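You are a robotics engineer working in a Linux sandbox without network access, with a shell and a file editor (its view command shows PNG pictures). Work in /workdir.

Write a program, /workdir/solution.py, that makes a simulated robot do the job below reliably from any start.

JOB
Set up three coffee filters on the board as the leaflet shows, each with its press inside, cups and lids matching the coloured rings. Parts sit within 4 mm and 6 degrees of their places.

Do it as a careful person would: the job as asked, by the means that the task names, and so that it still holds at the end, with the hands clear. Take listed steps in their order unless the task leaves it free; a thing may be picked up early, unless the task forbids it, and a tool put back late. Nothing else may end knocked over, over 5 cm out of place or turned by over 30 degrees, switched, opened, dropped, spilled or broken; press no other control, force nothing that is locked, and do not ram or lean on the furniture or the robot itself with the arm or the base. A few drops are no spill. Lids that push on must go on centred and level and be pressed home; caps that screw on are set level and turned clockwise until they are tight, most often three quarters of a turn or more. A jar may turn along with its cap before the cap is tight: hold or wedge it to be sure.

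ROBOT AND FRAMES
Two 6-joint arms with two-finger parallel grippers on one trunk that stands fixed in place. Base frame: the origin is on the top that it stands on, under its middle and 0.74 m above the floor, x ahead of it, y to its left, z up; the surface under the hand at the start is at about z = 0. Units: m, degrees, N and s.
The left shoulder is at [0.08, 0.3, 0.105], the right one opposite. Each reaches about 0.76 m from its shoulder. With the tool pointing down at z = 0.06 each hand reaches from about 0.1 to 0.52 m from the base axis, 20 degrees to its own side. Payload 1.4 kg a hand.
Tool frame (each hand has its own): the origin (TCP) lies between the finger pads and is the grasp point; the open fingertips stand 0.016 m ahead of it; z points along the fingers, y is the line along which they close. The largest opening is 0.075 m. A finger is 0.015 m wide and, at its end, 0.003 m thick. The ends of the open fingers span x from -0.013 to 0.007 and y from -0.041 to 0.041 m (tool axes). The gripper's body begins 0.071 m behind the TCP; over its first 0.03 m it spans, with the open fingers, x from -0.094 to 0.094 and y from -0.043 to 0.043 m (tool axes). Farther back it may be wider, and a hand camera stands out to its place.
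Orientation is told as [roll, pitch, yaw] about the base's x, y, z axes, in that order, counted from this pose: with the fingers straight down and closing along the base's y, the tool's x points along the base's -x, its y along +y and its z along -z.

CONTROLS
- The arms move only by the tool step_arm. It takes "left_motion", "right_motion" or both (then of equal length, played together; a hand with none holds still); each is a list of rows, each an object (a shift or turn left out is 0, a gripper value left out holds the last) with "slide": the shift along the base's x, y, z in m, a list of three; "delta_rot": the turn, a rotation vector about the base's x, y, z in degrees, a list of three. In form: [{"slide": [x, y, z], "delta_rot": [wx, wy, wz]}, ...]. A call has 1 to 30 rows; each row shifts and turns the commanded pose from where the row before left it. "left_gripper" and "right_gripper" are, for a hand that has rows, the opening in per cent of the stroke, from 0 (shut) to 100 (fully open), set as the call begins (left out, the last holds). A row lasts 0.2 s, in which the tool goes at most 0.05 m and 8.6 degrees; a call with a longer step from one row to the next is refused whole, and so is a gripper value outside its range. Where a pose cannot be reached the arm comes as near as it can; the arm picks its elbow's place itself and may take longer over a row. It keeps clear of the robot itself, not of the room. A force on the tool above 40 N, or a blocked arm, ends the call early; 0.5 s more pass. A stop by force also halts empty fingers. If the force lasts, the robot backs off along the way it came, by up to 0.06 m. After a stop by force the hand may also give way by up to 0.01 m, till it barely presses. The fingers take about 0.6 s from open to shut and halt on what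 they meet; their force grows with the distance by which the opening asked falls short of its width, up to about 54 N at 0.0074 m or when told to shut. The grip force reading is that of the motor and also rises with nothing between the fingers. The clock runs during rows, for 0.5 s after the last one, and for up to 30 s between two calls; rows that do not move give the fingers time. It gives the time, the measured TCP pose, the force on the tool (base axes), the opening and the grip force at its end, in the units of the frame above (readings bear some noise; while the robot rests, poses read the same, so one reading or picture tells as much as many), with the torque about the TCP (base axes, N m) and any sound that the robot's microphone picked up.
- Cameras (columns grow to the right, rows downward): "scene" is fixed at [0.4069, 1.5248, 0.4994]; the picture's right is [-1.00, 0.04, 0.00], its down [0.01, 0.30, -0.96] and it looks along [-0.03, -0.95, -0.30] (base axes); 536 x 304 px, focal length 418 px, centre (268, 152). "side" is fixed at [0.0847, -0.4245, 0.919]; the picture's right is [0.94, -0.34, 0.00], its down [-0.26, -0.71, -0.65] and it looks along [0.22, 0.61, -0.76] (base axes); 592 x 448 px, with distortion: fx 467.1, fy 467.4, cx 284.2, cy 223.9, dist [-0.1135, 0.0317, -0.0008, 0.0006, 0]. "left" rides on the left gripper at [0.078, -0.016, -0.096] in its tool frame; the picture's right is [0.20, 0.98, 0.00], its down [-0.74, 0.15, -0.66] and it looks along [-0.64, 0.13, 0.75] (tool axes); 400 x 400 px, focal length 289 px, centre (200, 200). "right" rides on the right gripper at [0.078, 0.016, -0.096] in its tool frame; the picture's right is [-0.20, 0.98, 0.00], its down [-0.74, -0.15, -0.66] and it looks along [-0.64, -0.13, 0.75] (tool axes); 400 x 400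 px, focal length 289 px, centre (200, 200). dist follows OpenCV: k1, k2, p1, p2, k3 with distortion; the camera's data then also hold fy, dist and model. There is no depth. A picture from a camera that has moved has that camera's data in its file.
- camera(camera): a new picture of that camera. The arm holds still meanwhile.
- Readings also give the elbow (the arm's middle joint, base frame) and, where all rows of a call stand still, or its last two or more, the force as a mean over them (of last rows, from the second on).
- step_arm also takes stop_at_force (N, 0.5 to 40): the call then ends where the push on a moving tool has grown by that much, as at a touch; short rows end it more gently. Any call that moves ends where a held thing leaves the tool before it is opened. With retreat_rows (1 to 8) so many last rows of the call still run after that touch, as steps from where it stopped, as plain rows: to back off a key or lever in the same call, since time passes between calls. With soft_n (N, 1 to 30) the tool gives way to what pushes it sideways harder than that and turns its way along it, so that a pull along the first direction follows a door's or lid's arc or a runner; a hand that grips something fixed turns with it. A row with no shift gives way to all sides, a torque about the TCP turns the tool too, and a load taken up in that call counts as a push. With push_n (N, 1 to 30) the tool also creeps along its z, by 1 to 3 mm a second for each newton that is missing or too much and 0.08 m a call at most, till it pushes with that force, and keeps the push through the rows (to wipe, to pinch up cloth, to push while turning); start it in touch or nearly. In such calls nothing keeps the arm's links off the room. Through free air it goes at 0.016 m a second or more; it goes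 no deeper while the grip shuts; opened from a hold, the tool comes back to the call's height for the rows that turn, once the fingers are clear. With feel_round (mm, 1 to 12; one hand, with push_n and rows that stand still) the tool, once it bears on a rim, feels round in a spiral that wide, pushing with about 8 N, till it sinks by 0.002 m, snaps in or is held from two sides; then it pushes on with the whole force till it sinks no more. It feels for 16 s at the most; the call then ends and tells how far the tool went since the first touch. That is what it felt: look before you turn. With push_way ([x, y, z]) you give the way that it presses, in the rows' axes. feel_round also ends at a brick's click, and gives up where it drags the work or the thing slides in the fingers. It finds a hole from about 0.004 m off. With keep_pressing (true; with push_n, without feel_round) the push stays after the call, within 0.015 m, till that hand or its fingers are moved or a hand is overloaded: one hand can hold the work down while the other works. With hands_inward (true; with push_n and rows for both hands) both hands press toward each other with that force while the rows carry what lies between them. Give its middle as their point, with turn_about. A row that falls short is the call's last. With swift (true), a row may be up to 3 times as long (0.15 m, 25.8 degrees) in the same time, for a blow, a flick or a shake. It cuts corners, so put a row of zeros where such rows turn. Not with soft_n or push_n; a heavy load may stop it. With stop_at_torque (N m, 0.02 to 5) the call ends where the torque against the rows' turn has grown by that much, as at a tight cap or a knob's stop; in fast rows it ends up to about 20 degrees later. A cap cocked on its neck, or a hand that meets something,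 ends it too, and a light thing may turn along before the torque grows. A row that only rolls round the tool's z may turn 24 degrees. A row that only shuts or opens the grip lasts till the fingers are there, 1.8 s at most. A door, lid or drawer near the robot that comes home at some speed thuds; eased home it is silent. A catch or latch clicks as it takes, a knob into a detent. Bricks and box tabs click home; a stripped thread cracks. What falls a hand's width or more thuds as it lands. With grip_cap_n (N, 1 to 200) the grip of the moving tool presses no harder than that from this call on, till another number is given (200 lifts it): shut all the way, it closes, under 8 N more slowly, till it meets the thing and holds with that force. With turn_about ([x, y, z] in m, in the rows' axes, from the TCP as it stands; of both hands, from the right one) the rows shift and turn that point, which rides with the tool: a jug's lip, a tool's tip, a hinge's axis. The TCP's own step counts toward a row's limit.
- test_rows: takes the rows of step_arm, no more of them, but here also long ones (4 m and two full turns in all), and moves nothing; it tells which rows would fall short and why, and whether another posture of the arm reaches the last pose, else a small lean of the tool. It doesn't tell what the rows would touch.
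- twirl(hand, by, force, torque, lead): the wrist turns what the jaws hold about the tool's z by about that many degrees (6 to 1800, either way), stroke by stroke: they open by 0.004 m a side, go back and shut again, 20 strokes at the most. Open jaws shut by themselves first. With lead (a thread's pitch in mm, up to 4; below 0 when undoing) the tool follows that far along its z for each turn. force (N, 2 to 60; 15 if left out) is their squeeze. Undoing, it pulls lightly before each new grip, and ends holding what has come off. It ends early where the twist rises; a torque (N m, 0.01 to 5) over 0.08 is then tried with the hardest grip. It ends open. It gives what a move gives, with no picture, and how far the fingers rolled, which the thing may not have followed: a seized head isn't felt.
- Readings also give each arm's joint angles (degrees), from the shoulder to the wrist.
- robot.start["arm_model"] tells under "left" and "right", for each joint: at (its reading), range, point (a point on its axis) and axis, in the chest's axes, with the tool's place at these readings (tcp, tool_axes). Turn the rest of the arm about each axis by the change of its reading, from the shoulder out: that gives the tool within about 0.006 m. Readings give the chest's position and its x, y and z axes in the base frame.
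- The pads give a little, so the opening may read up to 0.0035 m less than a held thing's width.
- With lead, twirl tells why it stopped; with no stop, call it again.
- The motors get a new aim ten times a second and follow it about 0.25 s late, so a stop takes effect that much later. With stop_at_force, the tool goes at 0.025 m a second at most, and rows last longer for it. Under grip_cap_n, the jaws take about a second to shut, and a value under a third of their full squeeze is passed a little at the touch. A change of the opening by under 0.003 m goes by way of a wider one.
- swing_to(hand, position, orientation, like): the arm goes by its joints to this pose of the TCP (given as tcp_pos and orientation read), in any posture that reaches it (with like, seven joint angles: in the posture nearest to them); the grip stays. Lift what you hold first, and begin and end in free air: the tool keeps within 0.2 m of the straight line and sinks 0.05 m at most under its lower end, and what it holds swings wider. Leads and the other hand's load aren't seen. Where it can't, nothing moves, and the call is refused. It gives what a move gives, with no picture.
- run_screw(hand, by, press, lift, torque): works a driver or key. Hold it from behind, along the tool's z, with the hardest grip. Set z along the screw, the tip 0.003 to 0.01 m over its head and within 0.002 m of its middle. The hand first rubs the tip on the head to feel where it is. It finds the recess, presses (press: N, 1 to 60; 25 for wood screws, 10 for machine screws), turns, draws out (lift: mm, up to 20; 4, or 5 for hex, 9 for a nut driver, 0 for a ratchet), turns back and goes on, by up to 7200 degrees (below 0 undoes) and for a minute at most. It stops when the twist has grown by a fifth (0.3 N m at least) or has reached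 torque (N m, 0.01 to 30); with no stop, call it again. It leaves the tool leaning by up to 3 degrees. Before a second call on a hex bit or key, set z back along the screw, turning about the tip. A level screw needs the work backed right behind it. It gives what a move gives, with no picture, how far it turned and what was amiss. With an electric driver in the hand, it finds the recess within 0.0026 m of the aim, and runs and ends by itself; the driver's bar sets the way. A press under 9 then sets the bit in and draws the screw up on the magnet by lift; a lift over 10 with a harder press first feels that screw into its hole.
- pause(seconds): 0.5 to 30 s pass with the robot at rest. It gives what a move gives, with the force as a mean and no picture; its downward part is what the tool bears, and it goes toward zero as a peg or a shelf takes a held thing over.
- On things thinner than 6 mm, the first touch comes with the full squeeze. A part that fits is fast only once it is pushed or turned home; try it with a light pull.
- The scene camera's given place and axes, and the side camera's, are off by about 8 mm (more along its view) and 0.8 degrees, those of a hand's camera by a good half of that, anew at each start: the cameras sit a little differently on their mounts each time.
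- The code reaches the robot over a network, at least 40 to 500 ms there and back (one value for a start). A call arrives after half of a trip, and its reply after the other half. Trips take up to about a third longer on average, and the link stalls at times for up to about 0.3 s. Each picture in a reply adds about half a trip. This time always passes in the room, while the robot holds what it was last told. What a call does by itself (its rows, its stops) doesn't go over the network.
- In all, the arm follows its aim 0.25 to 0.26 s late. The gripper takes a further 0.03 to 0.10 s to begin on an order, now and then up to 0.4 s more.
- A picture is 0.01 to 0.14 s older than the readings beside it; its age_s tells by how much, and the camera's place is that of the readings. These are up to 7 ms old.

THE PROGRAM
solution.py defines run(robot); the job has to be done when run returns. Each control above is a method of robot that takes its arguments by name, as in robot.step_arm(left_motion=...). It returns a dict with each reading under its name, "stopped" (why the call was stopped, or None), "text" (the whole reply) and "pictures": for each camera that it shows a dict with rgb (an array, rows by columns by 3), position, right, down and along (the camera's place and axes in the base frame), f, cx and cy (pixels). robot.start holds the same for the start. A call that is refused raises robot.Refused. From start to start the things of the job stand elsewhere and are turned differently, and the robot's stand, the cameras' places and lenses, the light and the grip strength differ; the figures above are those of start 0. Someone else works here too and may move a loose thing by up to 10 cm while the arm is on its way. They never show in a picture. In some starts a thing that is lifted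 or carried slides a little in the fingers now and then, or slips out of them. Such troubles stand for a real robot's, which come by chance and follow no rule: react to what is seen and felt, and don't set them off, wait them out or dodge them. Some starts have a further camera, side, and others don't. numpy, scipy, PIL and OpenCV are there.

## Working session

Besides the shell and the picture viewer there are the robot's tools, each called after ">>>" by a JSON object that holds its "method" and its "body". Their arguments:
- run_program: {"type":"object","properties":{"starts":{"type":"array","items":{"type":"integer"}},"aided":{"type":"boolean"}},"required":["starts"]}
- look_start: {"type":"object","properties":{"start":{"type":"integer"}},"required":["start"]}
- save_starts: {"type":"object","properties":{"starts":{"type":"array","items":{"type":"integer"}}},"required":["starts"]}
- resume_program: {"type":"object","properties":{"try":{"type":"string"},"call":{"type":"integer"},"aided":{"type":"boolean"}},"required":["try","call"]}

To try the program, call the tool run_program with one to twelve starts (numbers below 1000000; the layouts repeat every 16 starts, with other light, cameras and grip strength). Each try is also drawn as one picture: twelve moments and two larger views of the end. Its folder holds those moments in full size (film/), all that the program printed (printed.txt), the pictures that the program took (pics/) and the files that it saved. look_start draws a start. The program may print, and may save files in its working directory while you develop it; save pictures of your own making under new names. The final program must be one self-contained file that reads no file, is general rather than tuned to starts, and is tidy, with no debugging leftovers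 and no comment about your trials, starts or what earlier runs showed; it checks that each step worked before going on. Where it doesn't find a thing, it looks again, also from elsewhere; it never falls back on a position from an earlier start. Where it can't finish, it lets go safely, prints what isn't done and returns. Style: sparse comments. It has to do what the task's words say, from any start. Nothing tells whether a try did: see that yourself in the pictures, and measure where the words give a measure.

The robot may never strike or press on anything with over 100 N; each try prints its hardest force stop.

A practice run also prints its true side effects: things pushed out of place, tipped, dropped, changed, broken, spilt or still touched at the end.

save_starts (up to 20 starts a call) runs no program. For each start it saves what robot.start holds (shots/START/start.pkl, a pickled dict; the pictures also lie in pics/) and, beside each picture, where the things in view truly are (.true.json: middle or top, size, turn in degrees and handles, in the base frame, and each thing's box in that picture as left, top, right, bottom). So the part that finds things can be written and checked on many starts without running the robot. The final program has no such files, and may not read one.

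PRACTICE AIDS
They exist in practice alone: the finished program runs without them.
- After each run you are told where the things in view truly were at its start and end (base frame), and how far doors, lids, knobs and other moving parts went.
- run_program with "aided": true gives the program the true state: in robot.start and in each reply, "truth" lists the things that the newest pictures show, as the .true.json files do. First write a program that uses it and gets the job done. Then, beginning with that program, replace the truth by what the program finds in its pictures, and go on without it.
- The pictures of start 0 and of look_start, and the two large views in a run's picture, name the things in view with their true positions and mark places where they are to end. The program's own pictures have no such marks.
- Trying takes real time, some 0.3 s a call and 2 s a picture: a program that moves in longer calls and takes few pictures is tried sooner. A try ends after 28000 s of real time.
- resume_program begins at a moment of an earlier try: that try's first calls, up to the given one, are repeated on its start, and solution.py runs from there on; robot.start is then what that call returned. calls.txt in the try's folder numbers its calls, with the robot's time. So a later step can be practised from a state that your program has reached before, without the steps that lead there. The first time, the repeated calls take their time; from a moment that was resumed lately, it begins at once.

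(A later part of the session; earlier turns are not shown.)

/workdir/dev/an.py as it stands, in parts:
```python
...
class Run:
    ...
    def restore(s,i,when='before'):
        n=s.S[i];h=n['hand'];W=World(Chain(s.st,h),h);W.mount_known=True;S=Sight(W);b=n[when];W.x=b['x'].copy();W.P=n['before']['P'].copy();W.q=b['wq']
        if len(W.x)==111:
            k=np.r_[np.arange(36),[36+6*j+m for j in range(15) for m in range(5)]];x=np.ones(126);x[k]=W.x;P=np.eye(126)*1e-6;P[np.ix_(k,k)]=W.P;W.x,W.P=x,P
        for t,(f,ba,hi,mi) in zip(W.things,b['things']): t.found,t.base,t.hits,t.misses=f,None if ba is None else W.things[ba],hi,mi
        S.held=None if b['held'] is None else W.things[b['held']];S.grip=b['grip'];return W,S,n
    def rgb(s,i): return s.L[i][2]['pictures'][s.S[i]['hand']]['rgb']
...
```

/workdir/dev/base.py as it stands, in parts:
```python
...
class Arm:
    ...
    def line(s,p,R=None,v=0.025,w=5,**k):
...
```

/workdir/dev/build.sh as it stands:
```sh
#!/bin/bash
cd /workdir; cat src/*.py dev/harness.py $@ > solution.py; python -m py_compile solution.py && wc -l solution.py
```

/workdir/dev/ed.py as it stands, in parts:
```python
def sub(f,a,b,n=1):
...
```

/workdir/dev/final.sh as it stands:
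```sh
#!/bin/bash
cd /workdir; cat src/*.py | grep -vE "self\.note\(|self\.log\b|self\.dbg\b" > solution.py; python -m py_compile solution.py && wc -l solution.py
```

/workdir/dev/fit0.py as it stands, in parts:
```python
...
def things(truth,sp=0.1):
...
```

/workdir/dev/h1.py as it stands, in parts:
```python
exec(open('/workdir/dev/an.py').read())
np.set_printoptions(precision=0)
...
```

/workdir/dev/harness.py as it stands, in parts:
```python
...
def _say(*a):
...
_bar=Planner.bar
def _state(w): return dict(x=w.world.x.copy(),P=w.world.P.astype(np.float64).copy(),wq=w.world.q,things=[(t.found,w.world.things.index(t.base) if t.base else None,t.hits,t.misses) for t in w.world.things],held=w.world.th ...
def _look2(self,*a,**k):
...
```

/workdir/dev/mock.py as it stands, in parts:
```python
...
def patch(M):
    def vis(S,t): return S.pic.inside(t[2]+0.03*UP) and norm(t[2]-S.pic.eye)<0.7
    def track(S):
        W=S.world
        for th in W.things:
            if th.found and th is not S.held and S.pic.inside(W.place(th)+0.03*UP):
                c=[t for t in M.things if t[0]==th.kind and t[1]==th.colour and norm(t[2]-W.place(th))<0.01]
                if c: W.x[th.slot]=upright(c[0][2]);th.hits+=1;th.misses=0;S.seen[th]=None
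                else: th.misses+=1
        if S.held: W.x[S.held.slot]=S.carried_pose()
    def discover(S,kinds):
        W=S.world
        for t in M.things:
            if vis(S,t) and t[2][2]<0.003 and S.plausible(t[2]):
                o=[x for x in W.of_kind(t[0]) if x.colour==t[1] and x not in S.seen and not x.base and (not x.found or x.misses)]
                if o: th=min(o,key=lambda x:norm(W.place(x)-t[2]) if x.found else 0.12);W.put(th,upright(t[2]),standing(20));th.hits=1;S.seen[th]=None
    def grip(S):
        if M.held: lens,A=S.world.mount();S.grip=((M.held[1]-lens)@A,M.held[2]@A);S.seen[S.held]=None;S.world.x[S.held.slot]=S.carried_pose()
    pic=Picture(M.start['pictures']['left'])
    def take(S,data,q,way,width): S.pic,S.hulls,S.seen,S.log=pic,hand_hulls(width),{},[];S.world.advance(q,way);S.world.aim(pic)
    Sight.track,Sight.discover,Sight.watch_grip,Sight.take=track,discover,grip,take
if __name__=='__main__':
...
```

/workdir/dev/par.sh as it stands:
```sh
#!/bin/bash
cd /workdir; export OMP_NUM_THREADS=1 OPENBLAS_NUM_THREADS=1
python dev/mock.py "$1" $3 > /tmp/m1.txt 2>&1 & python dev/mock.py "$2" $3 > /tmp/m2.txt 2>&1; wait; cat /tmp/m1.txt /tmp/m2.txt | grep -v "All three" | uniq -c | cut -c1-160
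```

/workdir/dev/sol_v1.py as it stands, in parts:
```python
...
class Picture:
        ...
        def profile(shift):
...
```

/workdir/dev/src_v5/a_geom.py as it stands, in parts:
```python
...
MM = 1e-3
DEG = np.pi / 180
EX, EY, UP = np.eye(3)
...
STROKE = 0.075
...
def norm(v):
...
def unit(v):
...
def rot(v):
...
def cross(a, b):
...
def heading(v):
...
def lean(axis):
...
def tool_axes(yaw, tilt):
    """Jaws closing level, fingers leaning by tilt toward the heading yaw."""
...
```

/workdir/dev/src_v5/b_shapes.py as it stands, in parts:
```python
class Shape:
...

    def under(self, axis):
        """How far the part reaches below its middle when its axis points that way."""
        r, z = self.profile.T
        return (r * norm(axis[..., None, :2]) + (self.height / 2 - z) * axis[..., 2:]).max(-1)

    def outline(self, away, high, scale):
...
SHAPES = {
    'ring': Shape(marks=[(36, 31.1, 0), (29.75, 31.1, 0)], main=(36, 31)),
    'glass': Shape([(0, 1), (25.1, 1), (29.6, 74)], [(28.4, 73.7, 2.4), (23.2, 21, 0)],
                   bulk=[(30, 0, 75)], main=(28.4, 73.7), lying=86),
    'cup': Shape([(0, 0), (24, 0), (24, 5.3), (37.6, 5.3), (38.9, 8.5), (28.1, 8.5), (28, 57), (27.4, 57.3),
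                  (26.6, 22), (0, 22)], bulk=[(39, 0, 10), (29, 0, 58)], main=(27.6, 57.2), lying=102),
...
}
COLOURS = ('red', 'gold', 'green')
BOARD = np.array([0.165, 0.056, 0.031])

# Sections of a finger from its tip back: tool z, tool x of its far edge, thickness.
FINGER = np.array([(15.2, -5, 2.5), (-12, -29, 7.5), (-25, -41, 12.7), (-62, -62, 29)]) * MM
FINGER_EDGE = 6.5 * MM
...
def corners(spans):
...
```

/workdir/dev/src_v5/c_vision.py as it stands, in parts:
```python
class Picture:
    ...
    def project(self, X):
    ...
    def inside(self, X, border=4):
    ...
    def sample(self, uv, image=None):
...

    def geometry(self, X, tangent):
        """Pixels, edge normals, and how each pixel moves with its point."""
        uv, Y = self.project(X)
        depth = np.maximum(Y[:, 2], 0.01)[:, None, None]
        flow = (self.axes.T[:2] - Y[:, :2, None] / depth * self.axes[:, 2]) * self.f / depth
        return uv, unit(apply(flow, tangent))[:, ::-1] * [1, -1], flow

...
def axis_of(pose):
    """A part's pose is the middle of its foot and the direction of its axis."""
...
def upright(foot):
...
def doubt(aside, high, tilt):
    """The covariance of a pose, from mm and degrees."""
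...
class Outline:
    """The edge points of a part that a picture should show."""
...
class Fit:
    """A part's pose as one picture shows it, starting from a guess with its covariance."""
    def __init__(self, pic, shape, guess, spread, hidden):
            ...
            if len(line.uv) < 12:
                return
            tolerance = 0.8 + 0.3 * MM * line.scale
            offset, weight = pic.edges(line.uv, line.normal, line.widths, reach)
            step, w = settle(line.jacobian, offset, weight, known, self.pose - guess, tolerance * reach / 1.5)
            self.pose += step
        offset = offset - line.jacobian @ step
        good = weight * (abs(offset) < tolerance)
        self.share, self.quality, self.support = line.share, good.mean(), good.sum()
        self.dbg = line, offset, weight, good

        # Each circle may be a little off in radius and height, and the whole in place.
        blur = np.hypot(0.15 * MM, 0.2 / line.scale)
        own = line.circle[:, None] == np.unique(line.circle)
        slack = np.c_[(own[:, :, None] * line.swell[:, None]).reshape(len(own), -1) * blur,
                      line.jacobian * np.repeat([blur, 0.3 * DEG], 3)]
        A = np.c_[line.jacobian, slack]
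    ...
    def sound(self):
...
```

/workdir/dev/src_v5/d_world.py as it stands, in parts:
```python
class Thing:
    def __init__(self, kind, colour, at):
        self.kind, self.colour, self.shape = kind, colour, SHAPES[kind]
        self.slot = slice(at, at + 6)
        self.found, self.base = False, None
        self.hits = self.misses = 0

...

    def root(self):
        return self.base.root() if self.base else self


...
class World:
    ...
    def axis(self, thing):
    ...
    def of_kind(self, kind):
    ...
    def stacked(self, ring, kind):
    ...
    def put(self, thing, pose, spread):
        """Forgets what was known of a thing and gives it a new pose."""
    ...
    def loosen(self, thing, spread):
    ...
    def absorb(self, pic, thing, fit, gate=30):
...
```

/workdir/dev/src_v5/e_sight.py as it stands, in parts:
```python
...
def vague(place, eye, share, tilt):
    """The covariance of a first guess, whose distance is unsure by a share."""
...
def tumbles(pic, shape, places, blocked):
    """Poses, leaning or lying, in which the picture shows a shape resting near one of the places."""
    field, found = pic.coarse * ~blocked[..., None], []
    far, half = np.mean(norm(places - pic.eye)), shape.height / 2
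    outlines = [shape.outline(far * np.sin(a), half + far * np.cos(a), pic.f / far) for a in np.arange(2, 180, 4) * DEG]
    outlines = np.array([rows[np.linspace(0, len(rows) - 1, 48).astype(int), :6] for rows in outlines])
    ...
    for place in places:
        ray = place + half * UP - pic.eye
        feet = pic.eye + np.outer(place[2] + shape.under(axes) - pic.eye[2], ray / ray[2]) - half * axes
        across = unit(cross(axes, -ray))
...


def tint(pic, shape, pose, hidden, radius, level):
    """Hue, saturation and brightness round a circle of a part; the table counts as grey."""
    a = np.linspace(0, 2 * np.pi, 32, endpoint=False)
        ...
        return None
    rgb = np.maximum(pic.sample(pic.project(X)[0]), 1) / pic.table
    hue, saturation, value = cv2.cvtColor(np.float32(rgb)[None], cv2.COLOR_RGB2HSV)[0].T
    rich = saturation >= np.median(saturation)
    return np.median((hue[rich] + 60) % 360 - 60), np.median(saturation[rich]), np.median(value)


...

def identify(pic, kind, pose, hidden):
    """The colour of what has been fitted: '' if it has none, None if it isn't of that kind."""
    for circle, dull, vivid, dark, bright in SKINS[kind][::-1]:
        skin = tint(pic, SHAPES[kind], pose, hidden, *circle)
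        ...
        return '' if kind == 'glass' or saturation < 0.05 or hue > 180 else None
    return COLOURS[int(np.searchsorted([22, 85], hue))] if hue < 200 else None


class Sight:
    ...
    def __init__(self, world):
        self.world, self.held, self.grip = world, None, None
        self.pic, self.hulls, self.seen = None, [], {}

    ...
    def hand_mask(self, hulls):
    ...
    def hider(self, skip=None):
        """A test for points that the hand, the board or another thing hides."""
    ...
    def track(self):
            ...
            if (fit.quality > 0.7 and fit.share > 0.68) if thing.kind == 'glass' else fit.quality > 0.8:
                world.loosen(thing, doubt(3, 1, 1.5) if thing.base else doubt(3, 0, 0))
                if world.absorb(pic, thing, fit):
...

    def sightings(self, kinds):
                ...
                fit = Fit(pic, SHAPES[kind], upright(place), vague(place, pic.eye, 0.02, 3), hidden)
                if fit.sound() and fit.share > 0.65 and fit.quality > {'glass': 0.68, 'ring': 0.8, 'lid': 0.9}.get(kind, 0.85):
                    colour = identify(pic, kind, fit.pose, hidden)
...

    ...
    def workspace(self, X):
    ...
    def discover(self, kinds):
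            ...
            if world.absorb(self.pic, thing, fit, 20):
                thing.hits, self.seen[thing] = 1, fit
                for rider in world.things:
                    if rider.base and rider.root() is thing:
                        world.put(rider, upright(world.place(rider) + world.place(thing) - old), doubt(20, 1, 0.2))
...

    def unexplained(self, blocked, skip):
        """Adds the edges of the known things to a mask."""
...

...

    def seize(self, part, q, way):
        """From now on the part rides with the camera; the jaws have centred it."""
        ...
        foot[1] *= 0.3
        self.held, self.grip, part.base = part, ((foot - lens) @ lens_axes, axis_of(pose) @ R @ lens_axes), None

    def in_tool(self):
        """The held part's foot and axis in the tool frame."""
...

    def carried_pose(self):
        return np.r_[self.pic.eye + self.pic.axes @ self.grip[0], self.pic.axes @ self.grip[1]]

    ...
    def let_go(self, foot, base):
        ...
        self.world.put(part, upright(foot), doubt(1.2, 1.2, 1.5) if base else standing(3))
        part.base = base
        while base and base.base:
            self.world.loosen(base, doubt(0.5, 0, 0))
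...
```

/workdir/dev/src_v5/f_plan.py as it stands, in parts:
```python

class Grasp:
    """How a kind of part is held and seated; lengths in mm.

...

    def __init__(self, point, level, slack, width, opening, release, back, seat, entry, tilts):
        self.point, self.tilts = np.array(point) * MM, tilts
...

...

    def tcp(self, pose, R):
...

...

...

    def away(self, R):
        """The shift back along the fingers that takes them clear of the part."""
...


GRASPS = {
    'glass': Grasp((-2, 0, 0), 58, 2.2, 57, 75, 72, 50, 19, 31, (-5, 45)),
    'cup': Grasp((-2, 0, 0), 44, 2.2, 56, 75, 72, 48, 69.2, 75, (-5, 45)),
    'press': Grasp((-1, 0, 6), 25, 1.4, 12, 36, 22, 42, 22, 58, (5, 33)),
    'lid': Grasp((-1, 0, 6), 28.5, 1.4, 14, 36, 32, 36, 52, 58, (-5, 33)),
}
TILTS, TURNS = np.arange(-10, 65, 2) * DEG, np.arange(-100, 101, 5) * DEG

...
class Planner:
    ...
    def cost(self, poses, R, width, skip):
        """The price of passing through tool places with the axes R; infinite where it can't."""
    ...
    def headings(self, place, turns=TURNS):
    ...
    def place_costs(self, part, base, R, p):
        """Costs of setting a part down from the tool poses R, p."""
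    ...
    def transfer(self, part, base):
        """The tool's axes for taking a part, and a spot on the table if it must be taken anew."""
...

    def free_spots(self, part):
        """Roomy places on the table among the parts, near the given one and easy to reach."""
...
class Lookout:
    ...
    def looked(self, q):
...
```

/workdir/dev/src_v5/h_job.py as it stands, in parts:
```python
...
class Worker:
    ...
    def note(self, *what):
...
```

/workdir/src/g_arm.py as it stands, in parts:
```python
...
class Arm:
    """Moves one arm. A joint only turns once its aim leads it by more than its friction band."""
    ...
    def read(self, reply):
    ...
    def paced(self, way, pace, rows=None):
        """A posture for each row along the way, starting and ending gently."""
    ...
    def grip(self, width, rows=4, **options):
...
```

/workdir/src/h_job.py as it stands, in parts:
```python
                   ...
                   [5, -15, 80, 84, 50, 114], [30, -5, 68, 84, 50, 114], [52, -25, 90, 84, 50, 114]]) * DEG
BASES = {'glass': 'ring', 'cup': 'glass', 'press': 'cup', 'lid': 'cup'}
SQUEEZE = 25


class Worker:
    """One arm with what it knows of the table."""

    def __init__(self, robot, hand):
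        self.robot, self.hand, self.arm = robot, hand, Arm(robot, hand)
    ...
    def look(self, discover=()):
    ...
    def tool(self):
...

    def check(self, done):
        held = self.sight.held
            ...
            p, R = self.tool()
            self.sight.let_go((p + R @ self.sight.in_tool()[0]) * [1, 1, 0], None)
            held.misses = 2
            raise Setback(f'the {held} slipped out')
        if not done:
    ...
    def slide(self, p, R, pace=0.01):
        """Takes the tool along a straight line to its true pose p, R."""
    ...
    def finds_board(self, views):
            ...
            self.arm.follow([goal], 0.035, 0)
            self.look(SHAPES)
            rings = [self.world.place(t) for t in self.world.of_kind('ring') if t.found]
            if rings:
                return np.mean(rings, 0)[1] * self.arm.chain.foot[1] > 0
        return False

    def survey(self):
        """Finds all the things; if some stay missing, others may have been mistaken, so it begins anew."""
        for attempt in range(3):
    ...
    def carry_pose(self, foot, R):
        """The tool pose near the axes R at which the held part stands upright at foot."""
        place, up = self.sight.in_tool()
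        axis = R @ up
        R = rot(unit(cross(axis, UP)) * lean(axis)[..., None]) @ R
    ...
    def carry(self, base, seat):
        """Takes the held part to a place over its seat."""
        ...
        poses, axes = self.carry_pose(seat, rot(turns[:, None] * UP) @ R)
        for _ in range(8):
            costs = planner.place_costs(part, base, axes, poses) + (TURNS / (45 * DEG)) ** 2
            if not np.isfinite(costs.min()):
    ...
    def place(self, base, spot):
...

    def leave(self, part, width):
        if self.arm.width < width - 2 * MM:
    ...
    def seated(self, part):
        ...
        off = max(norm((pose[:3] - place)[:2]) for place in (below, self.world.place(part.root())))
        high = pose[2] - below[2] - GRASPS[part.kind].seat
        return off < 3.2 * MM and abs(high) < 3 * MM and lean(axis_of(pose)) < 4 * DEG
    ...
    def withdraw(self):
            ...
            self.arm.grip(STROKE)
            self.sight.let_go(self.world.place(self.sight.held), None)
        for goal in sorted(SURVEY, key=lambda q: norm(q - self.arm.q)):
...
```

```bash
cd /workdir && cp -r src dev/src_v6 && cat > /tmp/e.py <<'E'
exec(open('/workdir/dev/ed.py').read())
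import re
# move Grasp to the shapes file
f=open('src/f_plan.py').read()
i,j=f.index('class Grasp:'),f.index('TILTS, TURNS =')
grasp=f[i:j];open('src/f_plan.py','w').write('\n'+f[j:])
grasp=grasp.replace("back, seat, entry, tilts):","back, seat=0, entry=0, tilts=None):")
grasp+='''TOPPLED = {
    'glass': Grasp((-2, 0, 0), 45, 2.2, 56, 75, 75, 50),
    'cup': Grasp((-2, 0, 0), 36, 2.2, 56, 75, 75, 50),
    'press': Grasp((-1, 0, 5), 2.2, 1.6, 48, 70, 70, 42),
    'lid': Grasp((-1, 0, 5), 7.6, 1.6, 58, 75, 75, 42),
}
# A toppled part that is tipped up by this much settles on its foot when let go.
TIP = 78 * DEG
BASES = {'glass': 'ring', 'cup': 'glass', 'press': 'cup', 'lid': 'cup'}
'''
sub('b',"BOARD = np.array([0.165, 0.056, 0.031])\n\n","BOARD = np.array([0.165, 0.056, 0.031])\n\n\n"+grasp+"\n")
sub('h',"BASES = {'glass': 'ring', 'cup': 'glass', 'press': 'cup', 'lid': 'cup'}\n","")
sub('b','''    def under(self, axis):
        """How far the part reaches below its middle when its axis points that way."""
        r, z = self.profile.T
        return (r * norm(axis[..., None, :2]) + (self.height / 2 - z) * axis[..., 2:]).max(-1)
''','''    def under(self, tilt):
        """How far the part reaches below its middle when it leans by tilt."""
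        r, z = self.profile.T[..., None]
        return (r * np.sin(tilt) + (self.height / 2 - z) * np.cos(tilt)).max(0)
''')
sub('e',"shape.under(axes)","shape.under(lean(axes))")
sub('d',"""        self.found, self.base = False, None
""","""        self.found, self.fallen, self.base, self.grasp = False, False, None, GRASPS.get(kind)
""")
sub('d',"""    def root(self):
""","""    def toppled(self):
        return self.grasp is TOPPLED[self.kind]

    def root(self):
""")
for k in ('e_sight','f_plan','h_job'):
    s=open(f'src/{k}.py').read();s=re.sub(r'GRASPS\[(part|held)\.kind\]',r'\1.grasp',s);open(f'src/{k}.py','w').write(s)

# colours
sub('e','''    rgb = np.maximum(pic.sample(pic.project(X)[0]), 1) / pic.table
    hue, saturation, value = cv2.cvtColor(np.float32(rgb)[None], cv2.COLOR_RGB2HSV)[0].T
    rich = saturation >= np.median(saturation)
    return np.median((hue[rich] + 60) % 360 - 60), np.median(saturation[rich]), np.median(value)
''','''    hue, saturation, value = pic.colours(pic.project(X)[0])
    rich = saturation >= np.median(saturation)
    return np.median(hue[rich]), np.median(saturation[rich]), np.median(value)
''')
sub('e','round a circle of a part; the table counts as grey."""','round a circle of a part."""')
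sub('c','''    def geometry(self, X, tangent):''','''    def colours(self, uv):
        """Hue from -60 to 300 degrees, saturation and brightness; the table counts as white."""
        rgb = np.maximum(self.sample(uv), 1) / self.table
        hue, saturation, value = cv2.cvtColor(np.float32(rgb)[None], cv2.COLOR_RGB2HSV)[0].T
        return (hue + 60) % 360 - 60, saturation, value

    def geometry(self, X, tangent):''')
sub('e','''    return COLOURS[int(np.searchsorted([22, 85], hue))] if hue < 200 else None
''','''    return (*COLOURS, None)[np.searchsorted(HUES, hue)]


def wears(pic, thing, uv):
    """Whether what lies just inside an outline has the colour of the thing."""
    hue, saturation, value = pic.colours(0.85 * uv + 0.15 * uv.mean(0))
    if thing.colour:
        return np.mean((np.searchsorted(HUES, hue) == COLOURS.index(thing.colour)) & (saturation > 0.4)) > 0.4
    return np.mean((saturation < 0.3) & (value > 0.4)) > 0.5
''')
sub('b',"COLOURS = ('red', 'gold', 'green')\n","COLOURS, HUES = ('red', 'gold', 'green'), (22, 85, 200)\n")
s=open('src/e_sight.py').read()
i,j=s.index('    def unexplained('),s.index('    def seize(')
s=s[:i]+'''    def explained(self, skip):
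        """A mask of the hand and of the edges of the known things."""
        mask = np.uint8(self.hand_mask(self.hulls))
        for thing in self.world.things:
            if thing.found and thing is not skip:
                uv = Outline(self.pic, thing.shape, self.world.pose(thing), self.hider(thing)).uv
                for point in uv.round().astype(int).tolist():
                    cv2.circle(mask, point, 2, 1, -1)
        return mask > 0

    def landings(self, thing):
        """Places in view on the table, the board and the stacks near where a part was lost."""
        world, (middle, axes) = self.world, self.board()
        table = world.place(thing) * [1, 1, 0] + corners([np.arange(-0.3, 0.31, 0.05)] * 2 + [[0.0]])
        board = table[(abs((table - middle) @ axes) < BOARD + 0.02).all(1)] + BOARD[2] * UP
        places = np.vstack([table, board, *(world.place(t) + t.shape.height * UP for t in world.things if t.base)])
        near = norm((places - world.place(thing))[:, :2]) < 0.06 + 0.008 * thing.misses
        return places[near & self.pic.inside(places, 10) & self.workspace(places)]

    def hunt(self, thing):
        """Looks for a lost part that may have dropped into a seat, or lean or lie on anything."""
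        world, pic, shape, hides = self.world, self.pic, thing.shape, self.hider(thing)
        mask, places = self.explained(thing), self.landings(thing)
        bases = [t for t in world.of_kind(BASES[thing.kind]) if t.root().kind == 'ring' and not world.stacked(t.root(), thing.kind)]

        def hidden(X):
            u, v = np.clip(pic.project(X)[0], 0, pic.size - 1).round().astype(int).T
            return hides(X) | mask[v, u]

        seats = [Fit(pic, shape, upright(world.place(t) + GRASPS[thing.kind].seat * UP), doubt(2, 1.5, 2), hides) for t in bases]
        fits = [f for f in seats if f.quality > SURE[thing.kind]]
        if len(places):
            fits += [Fit(pic, shape, pose, vague(pose[:3], pic.eye, 0.015, 4), hidden) for pose in tumbles(pic, shape, places, mask)]
        self.log += [((thing.kind, None), f) for f in fits]
        fits = [f for f in fits if f.sound() and f.share > 0.55 and f.quality > SURE[thing.kind] - 0.1 and wears(pic, thing, f.uv)]
        if fits:
            fit = max(fits, key=lambda f: f.quality * min(f.share, 0.8))
            world.put(thing, fit.pose, vague(fit.pose[:3], pic.eye, 0.02, 5))
            world.absorb(pic, thing, fit)
            thing.hits, thing.fallen = 1, True
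            thing.base = next((t for t in bases if norm((world.place(t) - world.place(thing))[:2]) < 0.012
                               and thing.colour in (None, t.root().colour)), None)

'''+s[j:]
open('src/e_sight.py','w').write(s)
sub('e',"{'glass': 0.68, 'ring': 0.8, 'lid': 0.9}.get(kind, 0.85)","SURE[kind]")
sub('e',"""

def identify(""","""SURE = {'ring': 0.8, 'glass': 0.68, 'cup': 0.85, 'press': 0.85, 'lid': 0.9}


def identify(""")
sub('c',"self.share, self.quality, self.support = line.share, good.mean(), good.sum()","self.uv, self.share, self.quality, self.support = line.uv, line.share, good.mean(), good.sum()")
sub('e',"doubt(3, 1, 1.5) if thing.base else doubt(3, 0, 0)","doubt(3, 1, 1.5) if thing.base or thing.fallen else doubt(3, 0, 0)")
sub('e',"""                thing.hits, self.seen[thing] = 1, fit
""","""                thing.hits, self.seen[thing] = 1, fit
                world.loosen(thing, doubt(1, 2, 3) * thing.fallen)
""")
sub('e',"""        self.held, self.grip, part.base = part, ((foot - lens) @ lens_axes, axis_of(pose) @ R @ lens_axes), None
""","""        self.held, self.grip, part.base = part, ((foot - lens) @ lens_axes, axis_of(pose) @ R @ lens_axes), None
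        self.tipped = UP @ tipping(axis_of(pose)) @ R
""")
sub('e',"self.world, self.held, self.grip = world, None, None","self.world, self.held, self.grip, self.tipped = world, None, None, None")
sub('e','''    def carried_pose(self):''','''    def bearing(self):
        """The point that the held part is set down on and the direction that is then up, in the tool frame."""
        (foot, axis), shape = self.in_tool(), self.held.shape
        if not self.held.toppled():
            return foot, axis
        return foot + axis * shape.height / 2 - self.tipped * shape.under(np.arccos(min(axis @ self.tipped, 1))), self.tipped

    def carried_pose(self):''')
sub('e',"""        part.base = base
        while""","""        part.base, part.grasp, part.fallen = base, GRASPS[part.kind], False
        while""")
sub('b',"""# A toppled part that is tipped up by this much settles on its foot when let go.
TIP = 78 * DEG
BASES = {'glass': 'ring', 'cup': 'glass', 'press': 'cup', 'lid': 'cup'}
""",'''BASES = {'glass': 'ring', 'cup': 'glass', 'press': 'cup', 'lid': 'cup'}


def tipping(axis):
    """The turn that raises a toppled part far enough to settle on its foot when let go."""
    return rot(unit(cross(axis, UP)) * min(lean(axis), 78 * DEG))

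''')
sub('f','''    def free_spots(self, part):''','''    def righting(self, part):
        """The tool's axes for taking a toppled part across its width, and a spot where it can be tipped up."""
        pose, grasp, best = self.world.pose(part), part.grasp, (np.inf, None, None)
        R = tool_axes(heading(pose[3:]) + np.array([[0], [np.pi]]), np.arange(-56, 57, 4) * DEG).reshape(-1, 3, 3)
        pick = self.cost([grasp.tcp(pose, R), grasp.tcp(pose, R) + grasp.away(R)], R, grasp.opening, [part])
        for spot in self.free_spots(part):
            turns = self.headings(spot)[:, None] - heading(cross(R[:, :, 1], UP))
            axes = rot(turns[..., None] * UP) @ tipping(pose[3:]) @ R
            costs = pick + self.place_costs(part, None, axes, spot + grasp.level * UP + 0.015 * UP - axes @ grasp.point).min(0)
            if costs.min() < best[0]:
                best = costs.min(), R[np.argmin(costs)], spot
        return best[1:]

    def free_spots(self, part):''')
sub('h',"""        grasp, planned = part.grasp, self.world.pose(part)
        for _ in range(30):
            R, spot = self.planner.transfer(part, base)
""","""        planned = self.world.pose(part)
        grasp = part.grasp = (TOPPLED if lean(planned[3:]) > 62 * DEG else GRASPS)[part.kind]
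        for _ in range(30):
            R, spot = self.planner.righting(part) if part.toppled() else self.planner.transfer(part, base)
""")
sub('h',"        place, up = self.sight.in_tool()\n        axis","        place, up = self.sight.bearing()\n        axis")
sub('h',"""        grasp, world = part.grasp, self.world

        def seat():""","""        grasp, world = part.grasp, self.world
        if part.toppled():
            return self.stand_up(spot)

        def seat():""")
sub('h','''    def leave(self, part, width):''','''    def stand_up(self, spot):
        part = self.sight.held
        self.carry(None, spot)
        self.look()
        self.slide(*self.carry_pose(spot + 1 * MM * UP, self.tool()[1]), 0.005)
        self.arm.grip(STROKE)
        self.lose(spot)
        self.leave(part, STROKE)

    def leave(self, part, width):''')
sub('h',"""            self.sight.let_go((p + R @ self.sight.in_tool()[0]) * [1, 1, 0], None)
            held.misses = 2
""","""            self.lose(p + R @ self.sight.in_tool()[0])
""")
sub('h','''    def check(self, done):''','''    def lose(self, place):
        """The held part has left the fingers over a place and must be found again."""
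        part = self.sight.held
        self.sight.let_go(place * [1, 1, 0], None)
        part.misses, part.fallen = 2, True
        self.world.loosen(part, doubt(5, 1, 1))

    def check(self, done):''')
sub('h',"self.sight.let_go(self.world.place(self.sight.held), None)","self.lose(p)")
sub('h',"""                self.look(SHAPES)
                lookout.looked(self.arm.q)

    def inspect""","""                self.look(SHAPES)
                lookout.looked(self.arm.q)
                for thing in wanted:
                    if self.planner.area is not None and thing.kind in GRASPS and thing.misses > (2 if thing.fallen else 8):
                        self.sight.hunt(thing)
                        self.note('hunt', thing, thing.hits, thing.misses, thing.base, self.world.place(thing), round(lean(self.world.axis(thing)) / DEG))

    def inspect""")
sub('h',"        for _ in range(8):\n            if self.seated","        for _ in range(12):\n            if self.seated")
sub('h',"high = pose[2] - below[2] - part.grasp.seat","high = pose[2] - below[2] - GRASPS[part.kind].seat")
E
python /tmp/e.py && sed -i 's/"self\\.note\\(|self\\.log\\b|self\\.dbg\\b"/"self\\.note\\(|self\\.log\\b|self\\.dbg\\b"/' dev/final.sh && dev/build.sh && grep -n "\.seat\b" src/*.py; sed -n '/    def set_up/,/    def work/p' src/h_job.py
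```

```text
1881 solution.py
src/b_shapes.py:100:        self.level, self.slack, self.width, self.opening, self.release, self.back, self.seat, self.entry = (
src/b_shapes.py:110:        return self.entry - self.seat if base else 0
src/e_sight.py:260:        seats = [Fit(pic, shape, upright(world.place(t) + GRASPS[thing.kind].seat * UP), doubt(2, 1.5, 2), hides) for t in bases]
src/f_plan.py:142:        return below + inward + part.grasp.seat * UP
src/f_plan.py:149:        final = self.upright_costs(part, base, self.seat(part, base)).min(1) + ((TILTS / DEG - 22) / 10) ** 2
src/h_job.py:273:            return self.planner.seat(part, base) if base else spot
src/h_job.py:331:        high = pose[2] - below[2] - GRASPS[part.kind].seat
    def set_up(self, kind, ring):
        world = self.world
        for _ in range(12):
            if self.seated(world.stacked(ring, kind)):
                return
            try:
                missing = self.recover()
                base = world.stacked(ring, BASES[kind])
                if missing:
                    print('not to be found: ' + ', '.join(map(str, missing)))
                if base is None or missing:
                    break
                loose = [t for t in world.of_kind(kind) if not t.base and t.colour in (None, ring.colour)]
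                part = world.stacked(ring, kind) or min(loose, key=lambda t: norm(world.place(t) - world.place(ring)))
                R, spot = self.approach(part, base)
                self.pick(part, R)
                self.place(base if spot is None else None, spot)
            except Setback as trouble:
                print(trouble)
        if not self.seated(world.stacked(ring, kind)):
            raise Setback(f'gave up on the {kind} of the {ring}')

    def work(self):
```

```bash
cd /workdir && cat > dev/inject.py <<'E'

_follow=Arm.follow;_W=[];_rng=np.random.default_rng(int(time.time()*1000)%100000);_done={}
_place=Worker.place
def _place2(self,base,spot):
    part=self.sight.held;_W[:]=[self]
    if base is not None and part not in _done: _done[part]=_rng.random()<{'glass':0.25}.get(part.kind,0.5)
    try: return _place(self,base,spot)
    finally: _W[:]=[]
Worker.place=_place2
def _follow2(self,way,pace=0.03,width=None,**o):
    if _W and pace==0.022 and _done.get(_W[0].sight.held):
        w=_W[0];part=w.sight.held;_done[part]=False
        Q=self.paced(way,0.004);P,R=w.world.tool(Q)[:2];F=P+R@w.sight.in_tool()[0];mid,ax=w.sight.board()
        near=np.nonzero((abs((F-mid)@ax)[:,:2]<BOARD[:2]+0.022).all(1))[0]
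        k=_rng.choice(near) if len(near) else len(Q)-1
        _follow(self,list(Q[:k+1][::-5][::-1]),pace)
        self.grip(min(part.grasp.width+0.02,0.075),3);self.grip(0,5)
        _say('PRINT inject',part,(F[k]-mid)@ax);return True
    return _follow(self,way,pace,width,**o)
Arm.follow=_follow2
E
timeout 280 dev/par.sh "[0,5]" "[9,15]" 1; dev/build.sh dev/inject.py
```

```text
      1   (moved press None )
      1   (moved cup green )
      1 Traceback (most recent call last):
      1   File "/workdir/dev/mock.py", line 94, in <module>
      1     try: run(M)
      1          ~~~^^^
      1   File "/workdir/src/h_job.py", line 416, in run
      1     stage()
      1     ~~~~~^^
      1   File "/workdir/src/h_job.py", line 371, in work
      1     self.set_up(kind, ring)
      1     ~~~~~~~~~~~^^^^^^^^^^^^
      1   File "/workdir/src/h_job.py", line 359, in set_up
      1     self.pick(part, R)
      1     ~~~~~~~~~^^^^^^^^^
      1   File "/workdir/src/h_job.py", line 193, in pick
      1     self.note('grasp', part, error)
      1     ^^^^^^^^^
      1 AttributeError: 'Worker' object has no attribute 'note'
      1 
      1 0 calls 22 t 39 cpu 2 refusals 0
      1 Traceback (most recent call last):
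      1   File "/workdir/dev/mock.py", line 94, in <module>
      1     try: run(M)
      1          ~~~^^^
      1   File "/workdir/src/h_job.py", line 416, in run
      1     stage()
      1     ~~~~~^^
      1   File "/workdir/src/h_job.py", line 371, in work
      1     self.set_up(kind, ring)
      1     ~~~~~~~~~~~^^^^^^^^^^^^
      1   File "/workdir/src/h_job.py", line 359, in set_up
      1     self.pick(part, R)
      1     ~~~~~~~~~^^^^^^^^^
      1   File "/workdir/src/h_job.py", line 193, in pick
      1     self.note('grasp', part, error)
      1     ^^^^^^^^^
      1 AttributeError: 'Worker' object has no attribute 'note'
      1 
      1 5 calls 27 t 50 cpu 2 refusals 0
      1   (moved cup green )
      1 Traceback (most recent call last):
      1   File "/workdir/dev/mock.py", line 94, in <module>
      1     try: run(M)
      1          ~~~^^^
      1   File "/workdir/src/h_job.py", line 416, in run
      1     stage()
      1     ~~~~~^^
      1   File "/workdir/src/h_job.py", line 371, in work
      1     self.set_up(kind, ring)
      1     ~~~~~~~~~~~^^^^^^^^^^^^
      1   File "/workdir/src/h_job.py", line 359, in set_up
      1     self.pick(part, R)
      1     ~~~~~~~~~^^^^^^^^^
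      1   File "/workdir/src/h_job.py", line 193, in pick
      1     self.note('grasp', part, error)
      1     ^^^^^^^^^
      1 AttributeError: 'Worker' object has no attribute 'note'
      1 
      1 9 calls 27 t 50 cpu 3 refusals 0
      1 Traceback (most recent call last):
      1   File "/workdir/dev/mock.py", line 94, in <module>
      1     try: run(M)
      1          ~~~^^^
      1   File "/workdir/src/h_job.py", line 416, in run
      1     stage()
      1     ~~~~~^^
      1   File "/workdir/src/h_job.py", line 371, in work
      1     self.set_up(kind, ring)
      1     ~~~~~~~~~~~^^^^^^^^^^^^
      1   File "/workdir/src/h_job.py", line 359, in set_up
      1     self.pick(part, R)
      1     ~~~~~~~~~^^^^^^^^^
      1   File "/workdir/src/h_job.py", line 193, in pick
      1     self.note('grasp', part, error)
      1     ^^^^^^^^^
      1 AttributeError: 'Worker' object has no attribute 'note'
      1 
      1 15 calls 22 t 39 cpu 2 refusals 0
1901 solution.py
```

```bash
cd /workdir && echo "Worker.note=lambda s,*a:None" >> dev/lib.py && sed -i 's/    Sight.track,Sight.discover,Sight.watch_grip,Sight.take=track,discover,grip,take/    Sight.track,Sight.discover,Sight.watch_grip,Sight.take=track,discover,grip,take;Sight.hunt=lambda S,t:None/' dev/mock.py && timeout 400 dev/par.sh "[0,5]" "[9,15]" 1 | grep -v "(moved"
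python - <<'E'
s=open('/workdir/dev/harness.py').read()
s=s.replace("things=[(t.found,w.world.things.index(t.base) if t.base else None,t.hits,t.misses) for t in w.world.things],","things=[(t.found,w.world.things.index(t.base) if t.base else None,t.hits,t.misses) for t in w.world.things],extra=[(t.fallen,t.kind!='ring' and t.toppled()) for t in w.world.things],")
open('/workdir/dev/harness.py','w').write(s)
s=open('/workdir/dev/an.py').read()
s=s.replace("        S.held=None if","        for t,(fa,to) in zip(W.things,b.get('extra',[])): t.fallen=fa;t.grasp=TOPPLED[t.kind] if to else t.grasp\n        S.held=None if")
open('/workdir/dev/an.py','w').write(s)
E
dev/build.sh dev/inject.py
```

```text
      1 the green cup is not where it was
      1 the press is not where it was
      1   (slip)
      1 the red lid slipped out
      1 0 calls 317 t 471 cpu 36 refusals 0
      1   (slip)
      1 the glass slipped out
      1 the press is not where it was
      1 the press has moved
      1 the press is not between the fingers
      1 the red lid is not where it was
      1 5 calls 358 t 521 cpu 50 refusals 0
      1   (slip)
      1 the glass slipped out
      1 the press is not between the fingers
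      1 the green lid is not where it was
      1 9 calls 325 t 479 cpu 36 refusals 0
      1   (slip)
      1 the glass slipped out
      1 the green cup is not where it was
      1   (slip)
      1 the press slipped out
     11 the press is out of reach
      1 gave up on the press of the gold ring
      1 Not done: press on the gold ring, press on the green ring, lid on the red ring, lid on the gold ring, lid on the green ring
      1 15 calls 231 t 347 cpu 115 refusals 0
1901 solution.py
```

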